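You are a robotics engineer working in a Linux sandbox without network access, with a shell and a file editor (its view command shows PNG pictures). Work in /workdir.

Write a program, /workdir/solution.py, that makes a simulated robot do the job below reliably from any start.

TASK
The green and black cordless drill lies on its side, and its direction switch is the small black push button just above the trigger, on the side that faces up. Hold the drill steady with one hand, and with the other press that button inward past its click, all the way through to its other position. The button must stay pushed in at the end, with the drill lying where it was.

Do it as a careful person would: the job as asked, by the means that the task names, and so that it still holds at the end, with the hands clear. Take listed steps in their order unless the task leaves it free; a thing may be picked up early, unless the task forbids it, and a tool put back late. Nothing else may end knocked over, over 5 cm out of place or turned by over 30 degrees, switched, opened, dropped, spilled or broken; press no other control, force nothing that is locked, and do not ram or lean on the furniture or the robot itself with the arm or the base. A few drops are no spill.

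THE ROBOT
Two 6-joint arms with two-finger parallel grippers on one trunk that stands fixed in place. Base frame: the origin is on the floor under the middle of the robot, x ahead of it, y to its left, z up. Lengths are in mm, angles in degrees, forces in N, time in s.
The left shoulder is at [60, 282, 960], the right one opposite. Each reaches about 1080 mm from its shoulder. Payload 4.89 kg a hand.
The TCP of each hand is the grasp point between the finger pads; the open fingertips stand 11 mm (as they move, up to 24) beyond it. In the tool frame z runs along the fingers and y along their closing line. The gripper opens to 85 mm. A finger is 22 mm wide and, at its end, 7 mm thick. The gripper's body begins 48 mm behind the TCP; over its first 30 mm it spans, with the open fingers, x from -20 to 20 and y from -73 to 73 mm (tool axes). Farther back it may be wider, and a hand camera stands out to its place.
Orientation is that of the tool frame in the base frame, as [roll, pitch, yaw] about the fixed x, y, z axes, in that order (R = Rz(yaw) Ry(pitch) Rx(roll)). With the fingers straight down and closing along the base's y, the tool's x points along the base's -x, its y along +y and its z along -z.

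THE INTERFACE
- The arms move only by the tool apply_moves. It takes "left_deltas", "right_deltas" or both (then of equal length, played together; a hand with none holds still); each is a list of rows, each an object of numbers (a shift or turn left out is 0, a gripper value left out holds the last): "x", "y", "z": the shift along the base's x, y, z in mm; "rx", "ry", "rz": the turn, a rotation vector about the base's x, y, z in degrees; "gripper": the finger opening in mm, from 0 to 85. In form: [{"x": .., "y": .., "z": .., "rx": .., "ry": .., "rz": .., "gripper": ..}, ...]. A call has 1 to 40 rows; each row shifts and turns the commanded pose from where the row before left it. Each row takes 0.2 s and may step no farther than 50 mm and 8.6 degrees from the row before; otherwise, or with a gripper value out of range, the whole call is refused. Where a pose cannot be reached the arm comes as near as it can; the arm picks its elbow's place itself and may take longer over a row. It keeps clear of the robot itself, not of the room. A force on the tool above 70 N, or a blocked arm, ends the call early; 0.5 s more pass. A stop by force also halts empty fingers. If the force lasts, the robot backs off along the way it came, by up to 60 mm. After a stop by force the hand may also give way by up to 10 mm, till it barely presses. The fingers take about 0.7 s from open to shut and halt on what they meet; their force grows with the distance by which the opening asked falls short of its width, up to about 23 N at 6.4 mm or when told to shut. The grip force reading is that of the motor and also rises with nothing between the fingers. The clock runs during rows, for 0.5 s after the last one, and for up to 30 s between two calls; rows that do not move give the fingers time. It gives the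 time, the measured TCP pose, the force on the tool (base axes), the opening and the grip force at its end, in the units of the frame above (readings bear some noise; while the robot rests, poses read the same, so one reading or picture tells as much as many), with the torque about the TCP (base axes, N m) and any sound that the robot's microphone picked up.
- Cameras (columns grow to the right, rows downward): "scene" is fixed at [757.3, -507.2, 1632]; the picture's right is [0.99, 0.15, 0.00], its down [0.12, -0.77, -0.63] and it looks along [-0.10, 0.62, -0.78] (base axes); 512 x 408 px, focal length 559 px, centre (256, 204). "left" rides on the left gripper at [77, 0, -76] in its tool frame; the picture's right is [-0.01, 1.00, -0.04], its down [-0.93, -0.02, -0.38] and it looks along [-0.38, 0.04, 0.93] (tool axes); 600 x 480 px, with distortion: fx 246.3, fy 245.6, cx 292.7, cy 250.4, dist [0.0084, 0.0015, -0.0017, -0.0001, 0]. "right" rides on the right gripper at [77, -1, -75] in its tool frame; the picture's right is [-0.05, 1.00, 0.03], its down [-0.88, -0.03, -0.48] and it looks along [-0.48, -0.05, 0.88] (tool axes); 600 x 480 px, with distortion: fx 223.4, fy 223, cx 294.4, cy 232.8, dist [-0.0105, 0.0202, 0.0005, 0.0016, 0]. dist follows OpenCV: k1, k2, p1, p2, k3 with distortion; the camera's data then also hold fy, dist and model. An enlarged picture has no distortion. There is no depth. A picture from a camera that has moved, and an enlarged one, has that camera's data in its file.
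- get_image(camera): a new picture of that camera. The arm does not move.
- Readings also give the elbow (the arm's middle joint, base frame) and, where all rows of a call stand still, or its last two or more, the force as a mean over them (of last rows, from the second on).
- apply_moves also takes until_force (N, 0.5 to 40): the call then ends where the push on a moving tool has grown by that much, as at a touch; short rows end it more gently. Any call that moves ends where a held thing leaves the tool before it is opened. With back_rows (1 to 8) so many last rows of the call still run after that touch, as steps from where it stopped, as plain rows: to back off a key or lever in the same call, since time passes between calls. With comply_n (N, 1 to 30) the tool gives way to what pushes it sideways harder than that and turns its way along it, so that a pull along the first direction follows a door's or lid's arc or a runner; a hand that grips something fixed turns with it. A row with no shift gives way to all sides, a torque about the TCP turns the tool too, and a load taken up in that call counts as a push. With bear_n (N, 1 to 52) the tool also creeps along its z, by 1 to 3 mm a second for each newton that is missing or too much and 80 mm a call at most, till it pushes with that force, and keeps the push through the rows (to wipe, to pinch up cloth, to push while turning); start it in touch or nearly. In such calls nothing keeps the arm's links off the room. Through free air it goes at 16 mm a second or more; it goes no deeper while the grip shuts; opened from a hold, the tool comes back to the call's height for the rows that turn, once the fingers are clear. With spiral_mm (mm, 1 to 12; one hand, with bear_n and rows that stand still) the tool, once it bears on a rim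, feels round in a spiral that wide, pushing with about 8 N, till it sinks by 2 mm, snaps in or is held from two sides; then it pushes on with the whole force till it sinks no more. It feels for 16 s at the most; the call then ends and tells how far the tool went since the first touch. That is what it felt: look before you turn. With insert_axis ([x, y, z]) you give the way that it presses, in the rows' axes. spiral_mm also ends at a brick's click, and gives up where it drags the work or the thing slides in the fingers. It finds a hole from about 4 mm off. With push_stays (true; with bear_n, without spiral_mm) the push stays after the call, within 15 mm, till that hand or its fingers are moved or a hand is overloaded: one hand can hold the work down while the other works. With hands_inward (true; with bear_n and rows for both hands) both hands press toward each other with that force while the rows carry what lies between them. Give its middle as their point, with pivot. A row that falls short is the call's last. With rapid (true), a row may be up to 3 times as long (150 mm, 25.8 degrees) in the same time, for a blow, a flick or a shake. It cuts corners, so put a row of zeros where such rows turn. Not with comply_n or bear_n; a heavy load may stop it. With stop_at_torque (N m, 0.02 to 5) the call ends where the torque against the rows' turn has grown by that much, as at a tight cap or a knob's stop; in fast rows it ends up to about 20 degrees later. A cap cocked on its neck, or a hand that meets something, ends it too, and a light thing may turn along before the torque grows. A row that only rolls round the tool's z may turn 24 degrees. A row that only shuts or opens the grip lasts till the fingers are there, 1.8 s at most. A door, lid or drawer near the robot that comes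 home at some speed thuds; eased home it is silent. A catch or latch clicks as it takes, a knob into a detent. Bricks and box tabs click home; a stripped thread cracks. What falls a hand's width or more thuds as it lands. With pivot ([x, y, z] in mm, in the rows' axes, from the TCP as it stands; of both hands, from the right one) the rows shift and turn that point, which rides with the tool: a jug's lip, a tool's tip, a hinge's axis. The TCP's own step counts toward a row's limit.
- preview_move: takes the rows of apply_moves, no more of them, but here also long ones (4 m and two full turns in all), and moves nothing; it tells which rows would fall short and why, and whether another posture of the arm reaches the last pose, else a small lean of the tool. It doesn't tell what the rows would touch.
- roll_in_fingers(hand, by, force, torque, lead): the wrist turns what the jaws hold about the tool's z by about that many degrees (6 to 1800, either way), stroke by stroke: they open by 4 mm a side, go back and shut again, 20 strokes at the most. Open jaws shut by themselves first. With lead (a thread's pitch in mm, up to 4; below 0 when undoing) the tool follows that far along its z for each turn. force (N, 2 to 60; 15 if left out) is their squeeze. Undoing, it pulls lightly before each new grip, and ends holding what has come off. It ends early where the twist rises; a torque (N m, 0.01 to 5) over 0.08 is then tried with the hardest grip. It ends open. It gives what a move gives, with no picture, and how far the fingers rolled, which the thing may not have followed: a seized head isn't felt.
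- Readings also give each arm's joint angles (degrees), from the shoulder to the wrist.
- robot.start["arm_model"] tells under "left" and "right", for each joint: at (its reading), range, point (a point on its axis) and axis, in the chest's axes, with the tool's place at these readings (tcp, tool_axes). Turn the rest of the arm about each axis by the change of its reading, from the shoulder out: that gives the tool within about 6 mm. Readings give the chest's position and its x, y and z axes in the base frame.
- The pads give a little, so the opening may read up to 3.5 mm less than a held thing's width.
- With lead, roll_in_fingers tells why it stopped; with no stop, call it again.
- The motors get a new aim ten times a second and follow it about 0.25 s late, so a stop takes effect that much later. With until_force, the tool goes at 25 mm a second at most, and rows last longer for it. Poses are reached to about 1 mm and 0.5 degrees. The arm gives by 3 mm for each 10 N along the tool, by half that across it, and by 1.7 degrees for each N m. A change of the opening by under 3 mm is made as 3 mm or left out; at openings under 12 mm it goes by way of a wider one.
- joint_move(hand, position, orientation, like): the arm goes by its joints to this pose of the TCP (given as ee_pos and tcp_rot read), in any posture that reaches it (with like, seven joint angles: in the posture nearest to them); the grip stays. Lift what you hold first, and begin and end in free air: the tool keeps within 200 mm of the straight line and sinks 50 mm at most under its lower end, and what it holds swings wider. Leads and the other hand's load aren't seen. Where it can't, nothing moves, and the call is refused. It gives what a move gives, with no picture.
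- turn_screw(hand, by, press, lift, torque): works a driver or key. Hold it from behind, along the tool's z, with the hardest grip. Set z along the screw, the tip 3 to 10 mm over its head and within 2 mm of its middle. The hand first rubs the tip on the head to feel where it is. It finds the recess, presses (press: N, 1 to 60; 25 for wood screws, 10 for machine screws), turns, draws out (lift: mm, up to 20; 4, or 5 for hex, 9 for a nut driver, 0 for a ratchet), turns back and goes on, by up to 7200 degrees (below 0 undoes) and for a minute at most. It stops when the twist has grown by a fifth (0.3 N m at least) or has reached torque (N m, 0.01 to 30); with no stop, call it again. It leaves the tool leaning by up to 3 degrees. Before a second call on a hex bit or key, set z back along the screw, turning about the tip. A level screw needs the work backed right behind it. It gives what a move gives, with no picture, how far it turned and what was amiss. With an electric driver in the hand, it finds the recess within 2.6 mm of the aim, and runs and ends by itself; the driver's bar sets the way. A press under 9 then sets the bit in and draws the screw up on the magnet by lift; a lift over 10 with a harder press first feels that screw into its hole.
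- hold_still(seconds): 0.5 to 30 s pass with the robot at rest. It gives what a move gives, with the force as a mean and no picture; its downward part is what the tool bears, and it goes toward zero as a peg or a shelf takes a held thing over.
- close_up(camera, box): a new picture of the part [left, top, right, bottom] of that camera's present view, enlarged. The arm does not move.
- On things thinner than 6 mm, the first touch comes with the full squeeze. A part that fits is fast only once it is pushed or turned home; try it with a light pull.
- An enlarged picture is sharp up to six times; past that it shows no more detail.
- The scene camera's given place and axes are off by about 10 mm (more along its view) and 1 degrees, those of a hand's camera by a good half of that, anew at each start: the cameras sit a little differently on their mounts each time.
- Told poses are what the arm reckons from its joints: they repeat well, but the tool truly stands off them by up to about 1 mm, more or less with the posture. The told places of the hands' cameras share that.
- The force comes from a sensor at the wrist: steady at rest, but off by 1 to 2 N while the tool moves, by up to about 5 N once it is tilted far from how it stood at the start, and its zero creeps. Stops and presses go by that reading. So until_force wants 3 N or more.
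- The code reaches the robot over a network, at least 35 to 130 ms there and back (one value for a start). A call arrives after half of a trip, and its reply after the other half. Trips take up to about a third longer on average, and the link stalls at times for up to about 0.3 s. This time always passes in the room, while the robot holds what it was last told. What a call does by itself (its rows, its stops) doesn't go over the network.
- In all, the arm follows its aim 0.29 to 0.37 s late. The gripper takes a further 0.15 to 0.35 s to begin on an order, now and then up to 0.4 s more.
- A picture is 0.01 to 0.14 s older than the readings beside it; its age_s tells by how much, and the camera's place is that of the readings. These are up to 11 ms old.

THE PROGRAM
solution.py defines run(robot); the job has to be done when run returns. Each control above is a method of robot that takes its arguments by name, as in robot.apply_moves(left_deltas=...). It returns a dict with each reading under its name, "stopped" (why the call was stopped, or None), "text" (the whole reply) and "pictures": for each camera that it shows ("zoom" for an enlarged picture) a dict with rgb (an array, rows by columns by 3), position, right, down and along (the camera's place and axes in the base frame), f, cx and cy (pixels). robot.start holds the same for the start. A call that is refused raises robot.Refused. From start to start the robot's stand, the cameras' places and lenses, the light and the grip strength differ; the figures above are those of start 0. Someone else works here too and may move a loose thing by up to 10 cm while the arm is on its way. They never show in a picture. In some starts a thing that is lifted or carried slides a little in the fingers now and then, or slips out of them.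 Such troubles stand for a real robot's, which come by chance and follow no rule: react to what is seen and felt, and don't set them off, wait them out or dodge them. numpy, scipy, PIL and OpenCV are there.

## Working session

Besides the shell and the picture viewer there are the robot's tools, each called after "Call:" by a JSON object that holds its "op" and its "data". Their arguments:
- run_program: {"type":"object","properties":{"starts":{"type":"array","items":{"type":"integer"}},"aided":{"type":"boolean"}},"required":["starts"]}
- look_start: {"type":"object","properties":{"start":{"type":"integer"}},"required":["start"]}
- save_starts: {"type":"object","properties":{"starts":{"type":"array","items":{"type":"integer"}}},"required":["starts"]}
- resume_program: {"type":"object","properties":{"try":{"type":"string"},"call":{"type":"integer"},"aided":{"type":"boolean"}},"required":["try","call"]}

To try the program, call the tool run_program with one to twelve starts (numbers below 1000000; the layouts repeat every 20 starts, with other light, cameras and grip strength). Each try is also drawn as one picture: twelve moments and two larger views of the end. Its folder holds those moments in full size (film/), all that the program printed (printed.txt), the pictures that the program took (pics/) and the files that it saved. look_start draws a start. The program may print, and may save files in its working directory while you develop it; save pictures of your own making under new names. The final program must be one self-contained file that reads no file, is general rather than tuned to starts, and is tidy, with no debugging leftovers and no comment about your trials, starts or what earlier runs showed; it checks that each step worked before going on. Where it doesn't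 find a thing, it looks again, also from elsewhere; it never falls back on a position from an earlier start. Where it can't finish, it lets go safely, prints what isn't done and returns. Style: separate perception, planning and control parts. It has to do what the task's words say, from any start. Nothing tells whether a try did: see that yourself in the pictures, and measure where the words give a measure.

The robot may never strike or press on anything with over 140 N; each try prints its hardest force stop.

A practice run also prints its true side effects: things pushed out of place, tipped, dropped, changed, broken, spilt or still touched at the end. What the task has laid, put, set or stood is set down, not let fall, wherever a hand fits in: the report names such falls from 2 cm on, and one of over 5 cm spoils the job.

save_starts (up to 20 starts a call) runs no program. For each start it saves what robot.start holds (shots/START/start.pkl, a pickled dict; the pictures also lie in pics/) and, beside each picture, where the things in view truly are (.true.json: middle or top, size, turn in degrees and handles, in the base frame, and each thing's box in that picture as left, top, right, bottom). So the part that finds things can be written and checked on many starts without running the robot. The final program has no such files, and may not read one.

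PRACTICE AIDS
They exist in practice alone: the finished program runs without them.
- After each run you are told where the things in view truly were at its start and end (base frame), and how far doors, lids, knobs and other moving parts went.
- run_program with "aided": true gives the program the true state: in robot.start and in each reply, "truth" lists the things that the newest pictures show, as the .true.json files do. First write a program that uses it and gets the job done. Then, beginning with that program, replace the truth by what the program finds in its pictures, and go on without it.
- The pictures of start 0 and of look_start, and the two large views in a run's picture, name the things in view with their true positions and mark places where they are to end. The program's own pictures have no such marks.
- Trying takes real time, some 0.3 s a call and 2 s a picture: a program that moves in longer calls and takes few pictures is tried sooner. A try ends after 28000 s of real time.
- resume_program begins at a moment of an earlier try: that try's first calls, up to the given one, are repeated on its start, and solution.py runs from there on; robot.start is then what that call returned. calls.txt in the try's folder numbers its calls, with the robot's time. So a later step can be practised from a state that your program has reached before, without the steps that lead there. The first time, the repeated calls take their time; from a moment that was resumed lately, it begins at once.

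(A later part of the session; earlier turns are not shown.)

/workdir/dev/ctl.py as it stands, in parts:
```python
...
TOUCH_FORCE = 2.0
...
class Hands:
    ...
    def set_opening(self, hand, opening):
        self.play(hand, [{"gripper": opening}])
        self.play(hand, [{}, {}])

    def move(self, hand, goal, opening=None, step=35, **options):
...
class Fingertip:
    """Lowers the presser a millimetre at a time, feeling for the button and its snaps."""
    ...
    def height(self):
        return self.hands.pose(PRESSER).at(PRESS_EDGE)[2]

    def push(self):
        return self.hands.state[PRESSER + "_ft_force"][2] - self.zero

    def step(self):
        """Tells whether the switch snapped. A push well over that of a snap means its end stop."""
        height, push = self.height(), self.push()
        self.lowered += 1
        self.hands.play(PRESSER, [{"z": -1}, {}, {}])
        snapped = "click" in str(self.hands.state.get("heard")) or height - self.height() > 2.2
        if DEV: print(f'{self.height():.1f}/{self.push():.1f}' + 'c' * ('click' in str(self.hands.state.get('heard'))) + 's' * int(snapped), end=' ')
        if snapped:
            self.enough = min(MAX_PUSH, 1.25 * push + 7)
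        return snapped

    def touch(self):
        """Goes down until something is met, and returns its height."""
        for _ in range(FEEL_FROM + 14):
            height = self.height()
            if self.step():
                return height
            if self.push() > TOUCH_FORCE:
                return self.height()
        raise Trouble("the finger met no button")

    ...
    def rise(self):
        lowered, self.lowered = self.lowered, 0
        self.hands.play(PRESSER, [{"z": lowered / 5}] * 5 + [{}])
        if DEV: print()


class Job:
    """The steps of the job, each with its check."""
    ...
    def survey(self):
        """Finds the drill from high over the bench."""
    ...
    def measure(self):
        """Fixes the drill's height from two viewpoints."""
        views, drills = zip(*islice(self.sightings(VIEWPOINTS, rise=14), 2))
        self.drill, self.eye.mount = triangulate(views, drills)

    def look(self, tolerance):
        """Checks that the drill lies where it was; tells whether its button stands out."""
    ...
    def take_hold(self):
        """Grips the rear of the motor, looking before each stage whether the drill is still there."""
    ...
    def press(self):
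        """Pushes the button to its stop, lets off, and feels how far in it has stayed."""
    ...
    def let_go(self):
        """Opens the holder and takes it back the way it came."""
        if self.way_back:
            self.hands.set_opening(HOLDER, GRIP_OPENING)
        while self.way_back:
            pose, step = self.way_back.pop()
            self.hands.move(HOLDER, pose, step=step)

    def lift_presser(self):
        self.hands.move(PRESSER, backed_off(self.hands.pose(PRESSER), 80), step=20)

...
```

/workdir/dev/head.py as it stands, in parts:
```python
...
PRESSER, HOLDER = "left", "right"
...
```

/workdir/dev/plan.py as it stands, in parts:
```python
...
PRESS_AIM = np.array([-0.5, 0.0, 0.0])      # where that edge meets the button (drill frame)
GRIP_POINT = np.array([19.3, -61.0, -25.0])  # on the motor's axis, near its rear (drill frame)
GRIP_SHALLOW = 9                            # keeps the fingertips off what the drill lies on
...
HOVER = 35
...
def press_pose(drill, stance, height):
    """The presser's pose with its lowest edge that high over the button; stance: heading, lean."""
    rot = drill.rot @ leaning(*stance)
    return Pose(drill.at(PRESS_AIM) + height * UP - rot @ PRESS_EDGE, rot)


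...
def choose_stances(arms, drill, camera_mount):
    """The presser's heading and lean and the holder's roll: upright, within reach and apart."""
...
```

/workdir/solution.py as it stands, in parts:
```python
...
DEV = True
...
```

Call:
{"op": "run_program", "data": {"starts": [101,113,126]}}

```text
start 101: the program ran to its end; ended at 120 s after 84 calls; force stops 0; side effects: none; picture: runs/009_start101/film.png
truly, at the start (base frame, mm): cordless drill middle [854.0, 130.0, 824.0], turned -84.0 degrees
truly, at the end (base frame, mm): cordless drill middle [852.0, 132.0, 824.0], turned -84.0 degrees; drill direction switch middle [893.0, 143.0, 819.0], slid to -3.0 (shut -3.0, open 3.0); drill chuck middle [928.0, 219.0, 823.0], turned to 0.0 degrees (shut 0.0, open 360.0); drill trigger middle [878.0, 163.0, 822.0], slid to -0.0 (shut 0.0, open 8.0); chuck sleeve middle [928.0, 216.0, 823.0], turned to 0.0 degrees (shut 0.0, open 180.0); drill torque collar middle [926.0, 185.0, 823.0], turned to 288.0 degrees (shut 0.0, open 288.0); black cash book cover middle [822.0, 187.0, 791.0], turned to -0.0 degrees (shut 0.0, open 175.0); black cash book middle [822.0, 186.0, 788.0], turned -84.0 degrees; patterned exercise book cover middle [901.0, 192.0, 796.0], turned to -0.0 degrees (shut 0.0, open 175.0); patterned exercise book middle [902.0, 190.0, 794.0], turned -81.0 degrees; drill battery middle [755.0, 153.0, 819.0], turned -84.0 degrees; drill speed slider middle [954.0, 146.0, 823.0], slid to -0.0 (shut 0.0, open 10.0); scrap backing board middle [823.0, 370.0, 792.0], turned 26.0 degrees; stapled order booklet middle [906.0, 161.0, 784.0], turned -78.0 degrees; paper receipt middle [974.0, 203.0, 798.0], its own corners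 [[947.0, 243.0, 797.0], [956.0, 158.0, 797.0], [1001.0, 163.0, 798.0], [993.0, 247.0, 798.0]], 100% lying open; drill bit block middle [952.0, 384.0, 795.0], turned -86.0 degrees
truly, parts that move: drill trigger slides from 0 (shut) to 8 (open) mm: -0 at the start, -0 to -0 on the way, -0 at the end; black cash book cover turns from 0 (shut) to 175 (open) degrees: -0 at the start, -0 to -0 on the way, -0 at the end; drill torque collar turns from 0 (shut) to 288 (open) degrees: 288 at the start, 288 to 288 on the way, 288 at the end; drill speed slider slides from 0 (shut) to 10 (open) mm: 0 at the start, 0 to 0 on the way, -0 at the end; patterned exercise book cover turns from 0 (shut) to 175 (open) degrees: -0 at the start, -0 to -0 on the way, -0 at the end; chuck sleeve turns from 0 (shut) to 180 (open) degrees: 0 at the start, 0 to 0 on the way, 0 at the end; drill chuck turns from 0 (shut) to 360 (open) degrees: -0 at the start, -0 to -0 on the way, 0 at the end; drill direction switch slides from -3 (shut) to 3 (open) mm: 3 at the start, -3 to 3 on the way, -3 at the end
left 4.7 err [-0.2 -1.2 -0. ] q [ 74.  149.7] gap 194
pad 0.93 [-1.57 -0.17 -0.2   0.49]
   letters 0.88
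stance (-50, 35) 20 [896.6 139.9 844.8]
left 16.1 err [0.3 0.3 0.5] q [ 81.2 145.5] gap 328
   letters 0.85
left 18.0 err [-0.3 -0.2 -0.1] q [ 79.3 138.6] gap 397
   letters 0.68
   roll -0.56
left 19.4 err [0.9 0.4 0.1] q [ 79.7 138.7] gap 394
   letters 0.74
   button 0.86 [0.2 0. ]
   drill [894.9 139.8 847.4] 5.5 moved 0.6
right 23.4 err [-0.2 -0.5  0.7] q [ 70.3 -74.6] gap 167
right 25.2 err [0.4 0.  0.1] q [ 52.3 -70.9] gap 108
left 26.5 err [-0.4  0.7 -0.6] q [ 80.1 139.2] gap 107
   letters 0.73
   button 0.86 [0.  0.2]
   drill [894.6 140.3 847.4] 5.6 moved 0.6
right 29.1 err [-0.1  0.5  0.4] q [ 52.9 -70.8] gap 115
right 32.4 err [ 0.8  0.  -0.5] q [ 41.9 -69.5] gap 100
left 33.6 err [ 0.9 -0.2  0.2] q [ 79.7 139.2] gap 100
   letters 0.74
   button 0.87 [0. 0.]
   drill [894.6 140.1 847.4] 5.6 moved 0.2
   hold 53.6 39.7 [1.6, 0.4, 4.0]
left 38.2 err [-0.5 -0.6  0.4] q [ 80.  139.2] gap 101
   letters 0.76
   button 0.86 [0.2 0.2]
   drill [892.4 141.1 847.4] 5.5 moved 2.4
left 40.0 err [-0.   0.8 -0.5] q [ 72.9 144.6] gap 49
left 44.2 err [-0.1 -0.2  0.2] q [ 73.5 144.5] gap 48
   hold 53.6 40.1 [1.0, 0.9, 4.4]
854.4/-0.4 853.3/-0.2 852.4/-0.1 851.4/0.3 850.6/0.1 849.6/-0.2 848.1/0.5 846.9/0.9 846.1/0.6 845.4/0.9 845.3/2.9 845.2/3.8 845.1/5.5 842.1/2.5cs 842.0/4.6 841.9/5.5 839.2/3.9cs 839.2/5.2 839.1/6.7 839.0/8.3 839.0/9.9 838.9/11.7 838.8/13.5 839.0/14.7 
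854.1/0.8 853.2/0.4 852.3/0.1 851.6/0.3 850.6/0.6 849.6/0.6 848.6/0.5 847.6/0.4 846.1/-0.4 845.0/-0.4 844.2/0.1 843.1/0.4 842.3/0.4 841.4/1.1 840.3/0.5 839.6/0.1 839.4/2.2 
   top -2.1 stroke 5.9
left 102.4 err [ 0.2  0.2 -0. ] q [ 73.  144.4] gap 47
left 104.0 err [-0.2 -0.4  0.1] q [ 80.5 139.1] gap 101
   letters 0.74
   button 0.14 [3. 3.]
   drill [892.4 142.  847.4] 5.6 moved 0.9
right 108.8 err [-0.3  0.2 -0.2] q [ 52.9 -70.8] gap 118
right 110.7 err [ 0.6 -0.3 -0.1] q [ 52.6 -70.7] gap 111
right 112.5 err [-0.1  0.3 -0.6] q [ 70.2 -74.8] gap 168
right 116.4 err [ 0.   0.3 -0.4] q [82.3 21.1] gap 397
left 117.7 err [ 0.   0.4 -0.1] q [ 80.7 139.1] gap 397
   letters 0.73
   button 0.12 [3. 3.]
   drill [892.3 141.8 847.4] 5.5 moved 0.2
left 119.7 err [ 0.3 -0.2 -0.5] q [ 85.  136.2] gap 385
Done: the direction switch went in by 5.9 mm and stays in.

start 113: the program ran to its end; ended at 124 s after 83 calls; force stops 0; side effects: none; picture: runs/009_start113/film.png
truly, at the start (base frame, mm): cordless drill middle [927.0, -141.0, 810.0], turned -97.0 degrees
truly, at the end (base frame, mm): cordless drill middle [925.0, -139.0, 810.0], turned -97.0 degrees; drill direction switch middle [968.0, -138.0, 805.0], slid to -3.0 (shut -3.0, open 3.0); drill trigger middle [958.0, -115.0, 808.0], slid to -0.0 (shut 0.0, open 8.0); chuck sleeve middle [1018.0, -74.0, 809.0], turned to 0.0 degrees (shut 0.0, open 180.0); drill chuck middle [1019.0, -71.0, 809.0], turned to -0.0 degrees (shut 0.0, open 360.0); drill torque collar middle [1009.0, -104.0, 809.0], turned to 288.0 degrees (shut 0.0, open 288.0); black cash book cover middle [899.0, -82.0, 779.0], turned to -0.0 degrees (shut 0.0, open 175.0); patterned exercise book cover middle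 [978.0, -94.0, 783.0], turned to -0.0 degrees (shut 0.0, open 175.0); patterned exercise book middle [978.0, -95.0, 781.0], turned -94.0 degrees; black cash book middle [899.0, -83.0, 775.0], turned -96.0 degrees; drill battery middle [836.0, -98.0, 807.0], turned -97.0 degrees; stapled order booklet middle [978.0, -126.0, 772.0], turned -90.0 degrees; drill speed slider middle [1028.0, -148.0, 809.0], slid to 0.0 (shut 0.0, open 10.0); paper receipt middle [1052.0, -98.0, 783.0], its own corners [[1034.0, -53.0, 783.0], [1024.0, -137.0, 783.0], [1070.0, -143.0, 783.0], [1080.0, -59.0, 783.0]], 100% lying open; scrap backing board middle [914.0, 103.0, 780.0], turned 3.0 degrees; drill bit block middle [1068.0, 87.0, 782.0], turned -100.0 degrees
truly, parts that move: black cash book cover turns from 0 (shut) to 175 (open) degrees: -0 at the start, -0 to -0 on the way, -0 at the end; drill trigger slides from 0 (shut) to 8 (open) mm: -0 at the start, -0 to -0 on the way, -0 at the end; drill chuck turns from 0 (shut) to 360 (open) degrees: 0 at the start, 0 to 0 on the way, -0 at the end; chuck sleeve turns from 0 (shut) to 180 (open) degrees: 0 at the start, 0 to 0 on the way, 0 at the end; patterned exercise book cover turns from 0 (shut) to 175 (open) degrees: -0 at the start, -0 to -0 on the way, -0 at the end; drill torque collar turns from 0 (shut) to 288 (open) degrees: 288 at the start, 288 to 288 on the way, 288 at the end; drill direction switch slides from -3 (shut) to 3 (open) mm: 3 at the start, -3 to 3 on the way, -3 at the end; drill speed slider slides from 0 (shut) to 10 (open) mm: 0 at the start, 0 to 0 on the way, 0 at the end
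left 4.7 err [-0.4 -0.2  0.9] q [ 74.2 150.2] gap 340
pad 0.96 [-0.08 -0.17 -0.16  1.37]
   letters 0.79
stance (-35, 55) 20 [ 968.3 -144.2  835.3]
left 18.1 err [ 0.4  0.5 -0.4] q [ 25.6 168.2] gap 286
   letters 0.88
left 20.0 err [ 0.  -0.3  0.3] q [ 23.6 164.5] gap 365
   letters 0.66
   roll -1.48
left 21.5 err [ 0.1 -0.2 -0.3] q [ 25.4 164.3] gap 369
   letters 0.6
   button 0.87 [0.  0.2]
   drill [ 968.9 -139.8  833.6] -6.9 moved 1.1
right 25.3 err [ 0.6 -1.   0.1] q [ 76.4 -84. ] gap 147
right 27.2 err [-0.2  0.   0.8] q [ 63.7 -77.9] gap 72
left 28.6 err [ 0.4 -0.4 -0.3] q [ 25.4 165.4] gap 71
   letters 0.61
   button 0.87 [0.  0.4]
   drill [ 969.1 -139.4  833.6] -6.9 moved 0.5
right 31.3 err [-0.2  0.3 -0.2] q [ 64.5 -78. ] gap 83
right 34.8 err [ 0.3 -0.2 -0.5] q [ 56.7 -75.4] gap 57
left 36.2 err [-0.6 -0.1  0.3] q [ 25.8 165.1] gap 57
   letters 0.59
   button 0.87 [0.  0.2]
   drill [ 969.1 -139.8  833.6] -6.9 moved 0.4
   hold 53.5 22.9 [2.6, -4.6, 2.0]
left 40.8 err [ 0.3  0.8 -0.4] q [ 25.8 165.5] gap 56
   letters 0.62
   button 0.88 [0.  0.2]
   drill [ 967.8 -138.2  833.6] -7.0 moved 2.1
left 42.5 err [-0.4 -0.6  0. ] q [ 31.1 167.2] gap 50
left 46.9 err [ 0.7 -0.1 -0.3] q [ 30.6 167.2] gap 50
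   hold 53.5 23.5 [1.9, -4.3, 2.2]
840.8/-0.2 839.7/-0.5 838.8/-0.3 838.1/-0.7 837.0/-0.5 836.1/-0.6 835.3/-0.4 834.2/-0.7 833.4/-0.6 832.7/1.6 832.5/3.4 832.4/4.5 828.8/-0.5cs 828.0/-0.5 827.1/-0.7 826.8/1.3 826.7/3.1 826.6/4.6 826.6/6.2 826.6/7.4 826.5/8.8 826.4/10.3 826.4/10.3 826.3/12.9 
841.1/-0.7 840.0/-0.7 839.2/-0.9 838.1/-0.5 837.2/-0.7 835.7/-0.3 834.7/-0.4 833.9/-0.6 833.0/-0.3 832.1/-0.6 831.2/-0.4 830.1/-0.5 829.1/-0.4 827.5/-0.2 826.9/0.1 826.8/2.2 
   top -1.1 stroke 5.7
left 106.7 err [-0.   0.2 -0.5] q [ 31.2 166.8] gap 50
left 108.2 err [-0.2 -0.3  0.6] q [ 26.5 165.4] gap 58
   letters 0.6
   button 0.14 [3. 3.]
   drill [ 967.6 -138.2  833.6] -7.0 moved 0.1
right 113.2 err [-0.3  0.7  0.6] q [ 64.5 -78.2] gap 83
right 115.1 err [ 0.1 -1.4 -0.1] q [ 63.5 -78. ] gap 71
right 117.1 err [ 0.1  0.5 -0.4] q [ 76.6 -83.8] gap 145
right 120.6 err [ 0.2 -0.3 -0.4] q [89.6 -9.1] gap 370
left 122.0 err [-0.1 -0.5  0.5] q [ 26.6 165.4] gap 370
   letters 0.61
   button 0.12 [3. 3.]
   drill [ 967.5 -138.2  833.6] -7.0 moved 0.1
left 124.1 err [ 0.2  0.6 -0.1] q [ 53.1 164.1] gap 350
Done: the direction switch went in by 5.7 mm and stays in.

start 126: the program ran to its end; ended at 128 s after 86 calls; force stops 0; side effects: none; picture: runs/009_start126/film.png
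truly, at the start (base frame, mm): cordless drill middle [909.0, -82.0, 812.0], turned -95.0 degrees; drill battery middle [818.0, -43.0, 808.0], turned -95.0 degrees
truly, at the end (base frame, mm): cordless drill middle [909.0, -81.0, 812.0], turned -95.0 degrees; drill direction switch middle [952.0, -78.0, 806.0], slid to -3.0 (shut -3.0, open 3.0); drill trigger middle [941.0, -56.0, 809.0], slid to -0.0 (shut 0.0, open 8.0); drill chuck middle [1001.0, -10.0, 810.0], turned to 0.0 degrees (shut 0.0, open 360.0); chuck sleeve middle [1000.0, -13.0, 810.0], turned to 0.0 degrees (shut 0.0, open 180.0); black cash book cover middle [886.0, -20.0, 780.0], turned to -0.0 degrees (shut 0.0, open 175.0); drill torque collar middle [992.0, -43.0, 810.0], turned to 288.0 degrees (shut 0.0, open 288.0); drill battery middle [818.0, -42.0, 808.0], turned -95.0 degrees; black cash book middle [886.0, -21.0, 776.0], turned -95.0 degrees; patterned exercise book cover middle [964.0, -28.0, 784.0], turned to -0.0 degrees (shut 0.0, open 175.0); patterned exercise book middle [963.0, -30.0, 782.0], turned -93.0 degrees; stapled order booklet middle [960.0, -59.0, 773.0], turned -89.0 degrees; drill speed slider middle [1012.0, -87.0, 810.0], slid to 0.0 (shut 0.0, open 10.0); paper receipt middle [1033.0, -30.0, 785.0], its own corners [[1014.0, 15.0, 784.0], [1006.0, -70.0, 784.0], [1052.0, -74.0, 784.0], [1060.0, 10.0, 784.0]], 100% lying open; scrap backing board middle [891.0, 162.0, 781.0], turned 15.0 degrees; drill bit block middle [1045.0, 149.0, 784.0], turned -98.0 degrees
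truly, parts that move: black cash book cover turns from 0 (shut) to 175 (open) degrees: -0 at the start, -0 to -0 on the way, -0 at the end; drill trigger slides from 0 (shut) to 8 (open) mm: -0 at the start, -0 to -0 on the way, -0 at the end; chuck sleeve turns from 0 (shut) to 180 (open) degrees: 0 at the start, 0 to 0 on the way, 0 at the end; drill torque collar turns from 0 (shut) to 288 (open) degrees: 288 at the start, 288 to 288 on the way, 288 at the end; patterned exercise book cover turns from 0 (shut) to 175 (open) degrees: -0 at the start, -0 to -0 on the way, -0 at the end; drill direction switch slides from -3 (shut) to 3 (open) mm: 3 at the start, -3 to 3 on the way, -3 at the end; drill chuck turns from 0 (shut) to 360 (open) degrees: -0 at the start, -0 to -0 on the way, 0 at the end; drill speed slider slides from 0 (shut) to 10 (open) mm: 0 at the start, 0 to 0 on the way, 0 at the end
left 4.8 err [ 0.1 -0.3  0.7] q [ 73.2 150.5] gap 229
pad 0.96 [ 0.27 -0.03 -0.04 -0.5 ]
   letters 0.88
stance (-42, 35) 20 [951.7 -79.  835.8]
left 16.7 err [-0.1 -0.1 -0.1] q [ 46.  158.4] gap 203
   letters 0.95
left 18.7 err [-0.4 -0.   0. ] q [ 45.4 152.6] gap 279
   letters 0.64
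   roll 0.56
left 20.2 err [ 0.7  0.1 -0.2] q [ 44.5 152.5] gap 279
   letters 0.65
   button 0.84 [-0.2  0.6]
   drill [951.6 -78.3 835.3] -5.4 moved 0.8
right 23.9 err [-0.1 -0.6  0.3] q [ 78.2 -80.5] gap 150
right 25.9 err [-0.   0.5 -0.3] q [ 65.4 -74.6] gap 85
left 27.2 err [-0.1 -0.2  0.1] q [ 45.3 152. ] gap 86
   letters 0.62
   button 0.85 [-0.2  0.6]
   drill [951.8 -78.6 835.3] -5.4 moved 0.3
right 30.1 err [-0.   0.2  1.1] q [ 65.5 -74.9] gap 96
right 33.4 err [ 0.5 -1.  -0.9] q [ 57.4 -72.5] gap 82
left 34.8 err [-0.3  0.6  0.1] q [ 44.7 151.7] gap 82
   letters 0.64
   button 0.84 [-0.2  0.6]
   drill [951.8 -78.7 835.3] -5.3 moved 0.1
   hold 53.6 35.3 [2.3, -0.5, -1.5]
left 39.6 err [-0.4 -0.3 -0.1] q [ 45.3 152. ] gap 82
   letters 0.62
   button 0.84 [-0.2  0.6]
   drill [951.5 -78.5 835.3] -5.4 moved 0.3
left 41.9 err [ 0.9  0.3 -0.2] q [ 26.6 155. ] gap 43
left 46.3 err [-0.1 -0.9  0.2] q [ 28.2 155. ] gap 44
   hold 53.6 35.6 [2.3, -0.6, -1.8]
841.8/0.0 841.0/0.1 840.0/-0.1 838.7/0.0 837.7/0.2 836.9/-0.3 836.0/-0.2 834.5/0.1 833.7/-0.2 833.5/2.1 833.4/3.8 833.4/4.0 833.3/5.4 833.2/6.4 827.7/0.1cs 827.6/2.0 827.4/4.0 827.4/5.0 827.4/5.3 827.3/6.7 827.2/8.3 827.2/9.1 827.3/10.7 827.2/12.0 827.1/13.4 827.1/15.1 
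841.6/-0.3 840.6/-0.2 839.8/-0.5 838.6/0.1 837.6/-0.3 836.6/-0.3 835.6/-0.4 834.6/-0.1 833.7/-0.5 832.7/-0.4 831.8/-0.5 830.7/-0.4 829.7/-0.4 828.7/-0.2 827.6/-0.6 827.3/1.4 827.2/3.0 
   top -1.7 stroke 6.3
left 110.8 err [ 0.  -0.   0.1] q [ 27.  154.5] gap 44
left 112.4 err [-0.1 -0.5 -0.3] q [ 44.9 152. ] gap 82
   letters 0.63
   button 0.12 [-1.   1.8]
   drill [951.8 -79.3 835.3] -5.3 moved 0.8
right 117.3 err [0.2 0.6 0.2] q [ 65.6 -74.8] gap 97
right 119.3 err [-0.2 -0.1  0.3] q [ 65. -75.] gap 87
right 121.2 err [0.2 0.5 0. ] q [ 78.2 -80.3] gap 151
right 124.8 err [0.3 0.1 0.2] q [92.9  6.7] gap 286
left 126.1 err [0.  0.3 0.8] q [ 44.6 152.1] gap 285
   letters 0.64
   button 0.13 [-1.   1.6]
   drill [951.8 -79.  835.3] -5.5 moved 0.2
left 128.2 err [ 0.  -0.6 -0.1] q [ 55.2 150.4] gap 282
Done: the direction switch went in by 6.3 mm and stays in.
```

View /workdir/runs/009_start113/film.png

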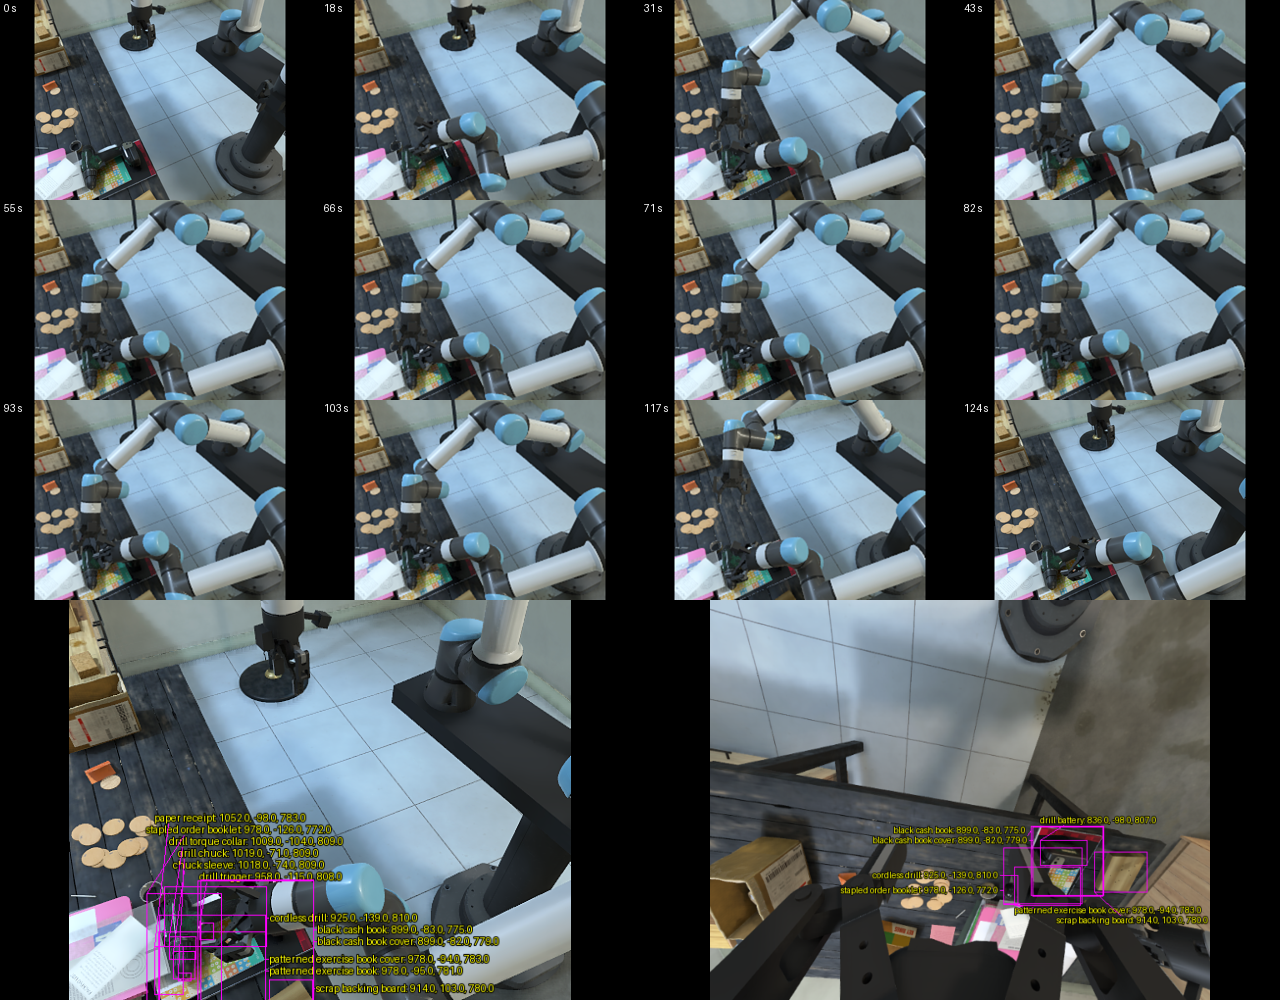

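```bash
cd /workdir; sed -i 's/GRIP_POINT = np.array(\[19.3, -61.0, -25.0\])/GRIP_POINT = np.array([20.5, -61.0, -25.0])/' dev/plan.py
cat > dev/build.sh <<'E'
#!/bin/bash
cd /workdir
if [ "$1" = dev ]; then (cat dev/head.py; echo "DEV = True"; cat dev/perc.py dev/plan.py dev/ctl.py $2 | sed 's/if DEV: print(/if DEV: log(/'; echo "
def log(*a, **k):
    with open('log.txt', 'a') as f: print(*a, file=f, **k)") > solution.py
else cat dev/head.py dev/perc.py dev/plan.py dev/ctl.py | grep -v 'if DEV:' > solution.py; fi
python3 -c "import ast;ast.parse(open('solution.py').read())"; wc -l solution.py
E
cat > dev/exp1.py <<'E'


# experiment: map the contact height round the button once it is in, and try a half press first
def run(robot):
    global PRESS_AIM
    job = Job(robot); job.survey()
    job.stance, job.roll = choose_stances(job.hands.arms, job.drill, job.eye.mount)
    job.measure(); job.look(15); job.take_hold()
    H = job.hands; drill = job.drill
    H.move(PRESSER, press_pose(drill, job.stance, HOVER), opening=0); H.set_opening(PRESSER, 0)
    aim0 = PRESS_AIM.copy(); print(job.stance)
    def probe(du, dv, h):
        global PRESS_AIM
        PRESS_AIM = aim0 + [du, dv, 0]
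        H.move(PRESSER, press_pose(drill, job.stance, h), step=5)
        f = Fingertip(H); z = f.touch(); f.rise(); return round(z - drill.pos[2], 1)
    offs = [(0, 0), (3, 0), (-3, 0), (0, 3), (0, -3), (2.5, -2.5), (-2.5, 2.5), (2.5, 2.5), (-2.5, -2.5)]
    print('raised', [(o, float(probe(*o, 2))) for o in offs])
    PRESS_AIM = aim0
    H.move(PRESSER, press_pose(drill, job.stance, 2), step=5)
    f = Fingertip(H); top = f.touch()
    for _ in range(30):
        if f.step(): break
    print('after first snap', f.height() - top); f.rise()
    H.move(PRESSER, press_pose(drill, job.stance, HOVER)); print('visible', job.look(15))
    job.press(); print('stroke', job.stroke)
    print('sunk', [(o, float(probe(*o, -2))) for o in offs])
    H.move(PRESSER, press_pose(drill, job.stance, HOVER)); print('visible', job.look(15))
    job.lift_presser(); job.let_go()
E
dev/build.sh dev dev/exp1.py
```

```text
812 solution.py
```

Call:
{"op": "run_program", "data": {"starts": [101,17], "aided": true}}

```text
start 101: the program ran to its end; ended at 379 s after 273 calls; force stops 0; side effects: none; picture: runs/010_start101/film.png
truly, at the start (base frame, mm): cordless drill middle [854.0, 130.0, 824.0], turned -84.0 degrees
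truly, at the end (base frame, mm): cordless drill middle [853.0, 130.0, 824.0], turned -84.0 degrees; drill direction switch middle [895.0, 141.0, 819.0], slid to -3.0 (shut -3.0, open 3.0); drill chuck middle [930.0, 218.0, 823.0], turned to 0.0 degrees (shut 0.0, open 360.0); chuck sleeve middle [929.0, 214.0, 823.0], turned to 0.0 degrees (shut 0.0, open 180.0); drill trigger middle [879.0, 161.0, 822.0], slid to -0.0 (shut 0.0, open 8.0); drill torque collar middle [927.0, 183.0, 823.0], turned to 288.0 degrees (shut 0.0, open 288.0); black cash book cover middle [823.0, 187.0, 791.0], turned to -0.0 degrees (shut 0.0, open 175.0); patterned exercise book cover middle [902.0, 192.0, 796.0], turned to -0.0 degrees (shut 0.0, open 175.0); black cash book middle [823.0, 185.0, 788.0], turned -84.0 degrees; patterned exercise book middle [902.0, 190.0, 794.0], turned -81.0 degrees; drill battery middle [757.0, 151.0, 819.0], turned -84.0 degrees; drill speed slider middle [956.0, 144.0, 823.0], slid to 0.0 (shut 0.0, open 10.0); stapled order booklet middle [907.0, 161.0, 784.0], turned -78.0 degrees; scrap backing board middle [823.0, 370.0, 792.0], turned 26.0 degrees; paper receipt middle [974.0, 203.0, 798.0], its own corners [[947.0, 243.0, 797.0], [956.0, 158.0, 797.0], [1001.0, 163.0, 798.0], [993.0, 248.0, 798.0]], 100% lying open; drill bit block middle [952.0, 384.0, 795.0], turned -86.0 degrees
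truly, parts that move: drill trigger slides from 0 (shut) to 8 (open) mm: -0 at the start, -0 to -0 on the way, -0 at the end; black cash book cover turns from 0 (shut) to 175 (open) degrees: -0 at the start, -0 to -0 on the way, -0 at the end; drill torque collar turns from 0 (shut) to 288 (open) degrees: 288 at the start, 288 to 288 on the way, 288 at the end; drill speed slider slides from 0 (shut) to 10 (open) mm: 0 at the start, 0 to 0 on the way, 0 at the end; patterned exercise book cover turns from 0 (shut) to 175 (open) degrees: -0 at the start, -0 to -0 on the way, -0 at the end; chuck sleeve turns from 0 (shut) to 180 (open) degrees: 0 at the start, 0 to 0 on the way, 0 at the end; drill chuck turns from 0 (shut) to 360 (open) degrees: -0 at the start, -0 to -0 on the way, 0 at the end; drill direction switch slides from -3 (shut) to 3 (open) mm: 3 at the start, -3 to 3 on the way, -3 at the end
(-50, 35)
raised [((0, 0), -2.6), ((3, 0), -2.5), ((-3, 0), -2.5), ((0, 3), -2.6), ((0, -3), -2.5), ((2.5, -2.5), -2.3), ((-2.5, 2.5), -2.6), ((2.5, 2.5), -2.4), ((-2.5, -2.5), -2.7)]
after first snap -3.5
visible True
stroke 2.8999999999999773
sunk [((0, 0), -8.3), ((3, 0), -2.4), ((-3, 0), -8.5), ((0, 3), -8.3), ((0, -3), -8.4), ((2.5, -2.5), -7.9), ((-2.5, 2.5), -8.5), ((2.5, 2.5), -8.3), ((-2.5, -2.5), -8.6)]
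visible False

start 17: the program ran to its end; ended at 392 s after 268 calls; force stops 0; side effects: none; picture: runs/010_start17/film.png
truly, at the start (base frame, mm): cordless drill middle [921.0, -146.0, 815.0], turned -97.0 degrees; drill battery middle [832.0, -105.0, 812.0], turned -97.0 degrees
truly, at the end (base frame, mm): cordless drill middle [922.0, -147.0, 815.0], turned -96.0 degrees; drill direction switch middle [965.0, -145.0, 810.0], slid to -3.0 (shut -3.0, open 3.0); drill trigger middle [954.0, -122.0, 813.0], slid to -0.0 (shut 0.0, open 8.0); chuck sleeve middle [1014.0, -81.0, 813.0], turned to 0.0 degrees (shut 0.0, open 180.0); drill chuck middle [1015.0, -77.0, 813.0], turned to -0.0 degrees (shut 0.0, open 360.0); drill torque collar middle [1006.0, -110.0, 813.0], turned to 288.0 degrees (shut 0.0, open 288.0); black cash book cover middle [904.0, -88.0, 784.0], turned to -0.0 degrees (shut 0.0, open 175.0); patterned exercise book cover middle [969.0, -91.0, 787.0], turned to -0.0 degrees (shut 0.0, open 175.0); black cash book middle [904.0, -89.0, 781.0], turned -95.0 degrees; patterned exercise book middle [969.0, -93.0, 785.0], turned -93.0 degrees; drill battery middle [832.0, -106.0, 812.0], turned -96.0 degrees; drill speed slider middle [1025.0, -155.0, 814.0], slid to -0.0 (shut 0.0, open 10.0); stapled order booklet middle [985.0, -129.0, 778.0], turned -90.0 degrees; scrap backing board middle [891.0, 64.0, 786.0], turned -10.0 degrees; paper receipt middle [1056.0, -93.0, 788.0], its own corners [[1037.0, -49.0, 788.0], [1029.0, -133.0, 788.0], [1075.0, -138.0, 787.0], [1083.0, -53.0, 787.0]], 100% lying open; drill bit block middle [1081.0, 77.0, 788.0], turned -98.0 degrees
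truly, parts that move: black cash book cover turns from 0 (shut) to 175 (open) degrees: -0 at the start, -0 to -0 on the way, -0 at the end; drill trigger slides from 0 (shut) to 8 (open) mm: -0 at the start, -0 to -0 on the way, -0 at the end; drill chuck turns from 0 (shut) to 360 (open) degrees: 0 at the start, 0 to 0 on the way, -0 at the end; chuck sleeve turns from 0 (shut) to 180 (open) degrees: 0 at the start, 0 to 0 on the way, 0 at the end; patterned exercise book cover turns from 0 (shut) to 175 (open) degrees: -0 at the start, -0 to -0 on the way, -0 at the end; drill torque collar turns from 0 (shut) to 288 (open) degrees: 288 at the start, 288 to 288 on the way, 288 at the end; drill speed slider slides from 0 (shut) to 10 (open) mm: 0 at the start, 0 to 0 on the way, -0 at the end; drill direction switch slides from -3 (shut) to 3 (open) mm: 3 at the start, -3 to 3 on the way, -3 at the end
(-35, 50)
raised [((0, 0), -2.5), ((3, 0), -2.3), ((-3, 0), -2.9), ((0, 3), -2.4), ((0, -3), -2.5), ((2.5, -2.5), -2.1), ((-2.5, 2.5), -3.7), ((2.5, 2.5), -2.5), ((-2.5, -2.5), -2.5)]
after first snap -2.4197836302490714
visible True
stroke 2.8396398617295517
sunk [((0, 0), -8.6), ((3, 0), -8.5), ((-3, 0), -8.3), ((0, 3), -8.4), ((0, -3), -8.4), ((2.5, -2.5), -8.5), ((-2.5, 2.5), -8.5), ((2.5, 2.5), -8.4), ((-2.5, -2.5), -8.6)]
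visible False
```

```bash
cd /workdir; grep -n -A14 'stroke 2.9' runs/010_start101/log.txt; grep -B3 -A3 'button' runs/010_start101/log.txt | grep button;  grep button runs/010_start17/log.txt; python3 - <<'E'
import re,glob,numpy as np
for f in glob.glob('runs/010_*/log.txt'):
    v=[];dz=[]
    for l in open(f):
        m=re.findall(r'(\d+\.\d)/(-?\d+\.\d)(c?s?)',l)
        if len(m)>4 and not any(x[2] for x in m): v+=[float(x[1]) for x in m[:-3]]; z=[float(x[0]) for x in m[:-2]]; dz+=list(-np.diff(z))
    print(f,len(v),np.std(v).round(2),np.max(v),np.min(v),np.max(dz).round(1),np.min(dz).round(1))
E
```

```text
61:   top -5.4 stroke 2.9
62-left 236.7 err [-0.2 -0.2  0. ] q [ 72.4 144.5] gap 47
63-left 239.3 err [-0.  -0.4 -0.2] q [ 73.3 144.7] gap 42
64-844.7/0.1 843.9/-0.2 843.1/-0.2 842.1/0.4 841.0/0.2 839.9/-0.4 839.5/1.8 839.6/2.6 
65-left 254.0 err [0.7 0.3 0.1] q [ 72.7 144.6] gap 38
66-845.5/1.2 843.1/0.5s 
67-left 261.4 err [-0.   0.6  0.2] q [ 73.7 144. ] gap 39
68-845.7/-0.3 844.6/-0.5 843.5/-0.2 842.7/-0.2 841.7/-0.6 840.4/-0.5 839.6/0.1 839.4/2.2 
69-left 276.1 err [ 0.1 -0.3  0. ] q [ 73.6 144.4] gap 42
70-844.8/0.8 843.9/0.1 842.9/0.3 842.0/0.4 840.9/0.4 840.0/0.3 839.6/1.7 839.6/2.7 
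71-left 290.9 err [-0.3  0.6 -0.5] q [ 73.3 144.8] gap 38
72-845.3/0.7 844.1/0.9 843.4/1.2 842.1/0.6 841.1/1.5 840.1/1.3 839.5/2.3 
73-left 304.4 err [ 0.2 -0.6 -0.7] q [ 72.5 144.8] gap 39
74-845.5/-0.6 844.6/-0.4 843.4/0.2 842.6/0.4 841.6/0.7 840.4/0.1 840.0/1.8 840.0/3.5 
75-left 319.3 err [-0.6 -0.1 -0.2] q [ 74.  144.3] gap 42
   button 0.86 [0.2 0. ]
   button 0.86 [0.2 0. ]
   button 0.86 [0.2 0. ]
   button 0.86 [0.2 0. ]
   button 0.86 [0.2 0.8]
   button 0.12 [3. 3.]
   button 0.86 [0.  0.4]
   button 0.87 [0.  0.2]
   button 0.86 [0. 0.]
   button 0.87 [0.  0.2]
   button 0.87 [0. 1.]
   button 0.14 [-0.8  1.2]
runs/010_start17/log.txt 76 0.39 0.9 -0.9 2.0 0.6
runs/010_start101/log.txt 78 0.43 1.2 -0.7 1.3 0.7
```

```bash
cd /workdir; python3 - <<'E'
s=open('dev/ctl.py').read()
s=s.replace('''        snapped = "click" in str(self.hands.state.get("heard")) or height - self.height() > 2.2
''','''        gave_way = push > TOUCH_FORCE and height - self.height() > 2
        snapped = gave_way or "click" in str(self.hands.state.get("heard"))
''')
s=s.replace('''            if self.push() > TOUCH_FORCE:
                return self.height()''','''            if self.push() > TOUCH_FORCE and height - self.height() < 0.5:
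                return self.height()''')
open('dev/ctl.py','w').write(s)
E
dev/build.sh dev
cat > dev/summ.py <<'E'
import re,sys,glob
for d in sorted(glob.glob(f'runs/{sys.argv[1]}_*')):
    t=open(d+'/log.txt').read(); L=[float(x) for x in re.findall(r'letters ([\d.-]+)',t)]; B=[float(x) for x in re.findall(r'button ([\d.-]+)',t)]
    F=[max(float(x) for x in re.findall(r'/(-?[\d.]+)',l)) for l in t.split('\n') if re.search(r'/.*s ',l)]
    pre=re.findall(r'/(-?[\d.]+) [\d.]+/-?[\d.]+c?s',t)
    print(d[9:],'pad',re.findall(r'pad ([\d.]+)',t),'L',L[:3],min(L),'B',min([b for b in B if b>.5],default=None),max([b for b in B if b<=.5],default=None),'roll',re.findall(r'roll (\S+)',t),re.findall(r'stance (\(.*?\) \d+)',t),'mv',max(map(float,re.findall(r'moved (\S+)',t))),'w',re.findall(r'hold (\S+)',t)[:1],re.findall(r'top (\S+) stroke (\S+)',t),'snap',pre,'F',F,'gap',min(map(int,re.findall(r'gap (\S+)',t))))
E
```

```text
784 solution.py
```

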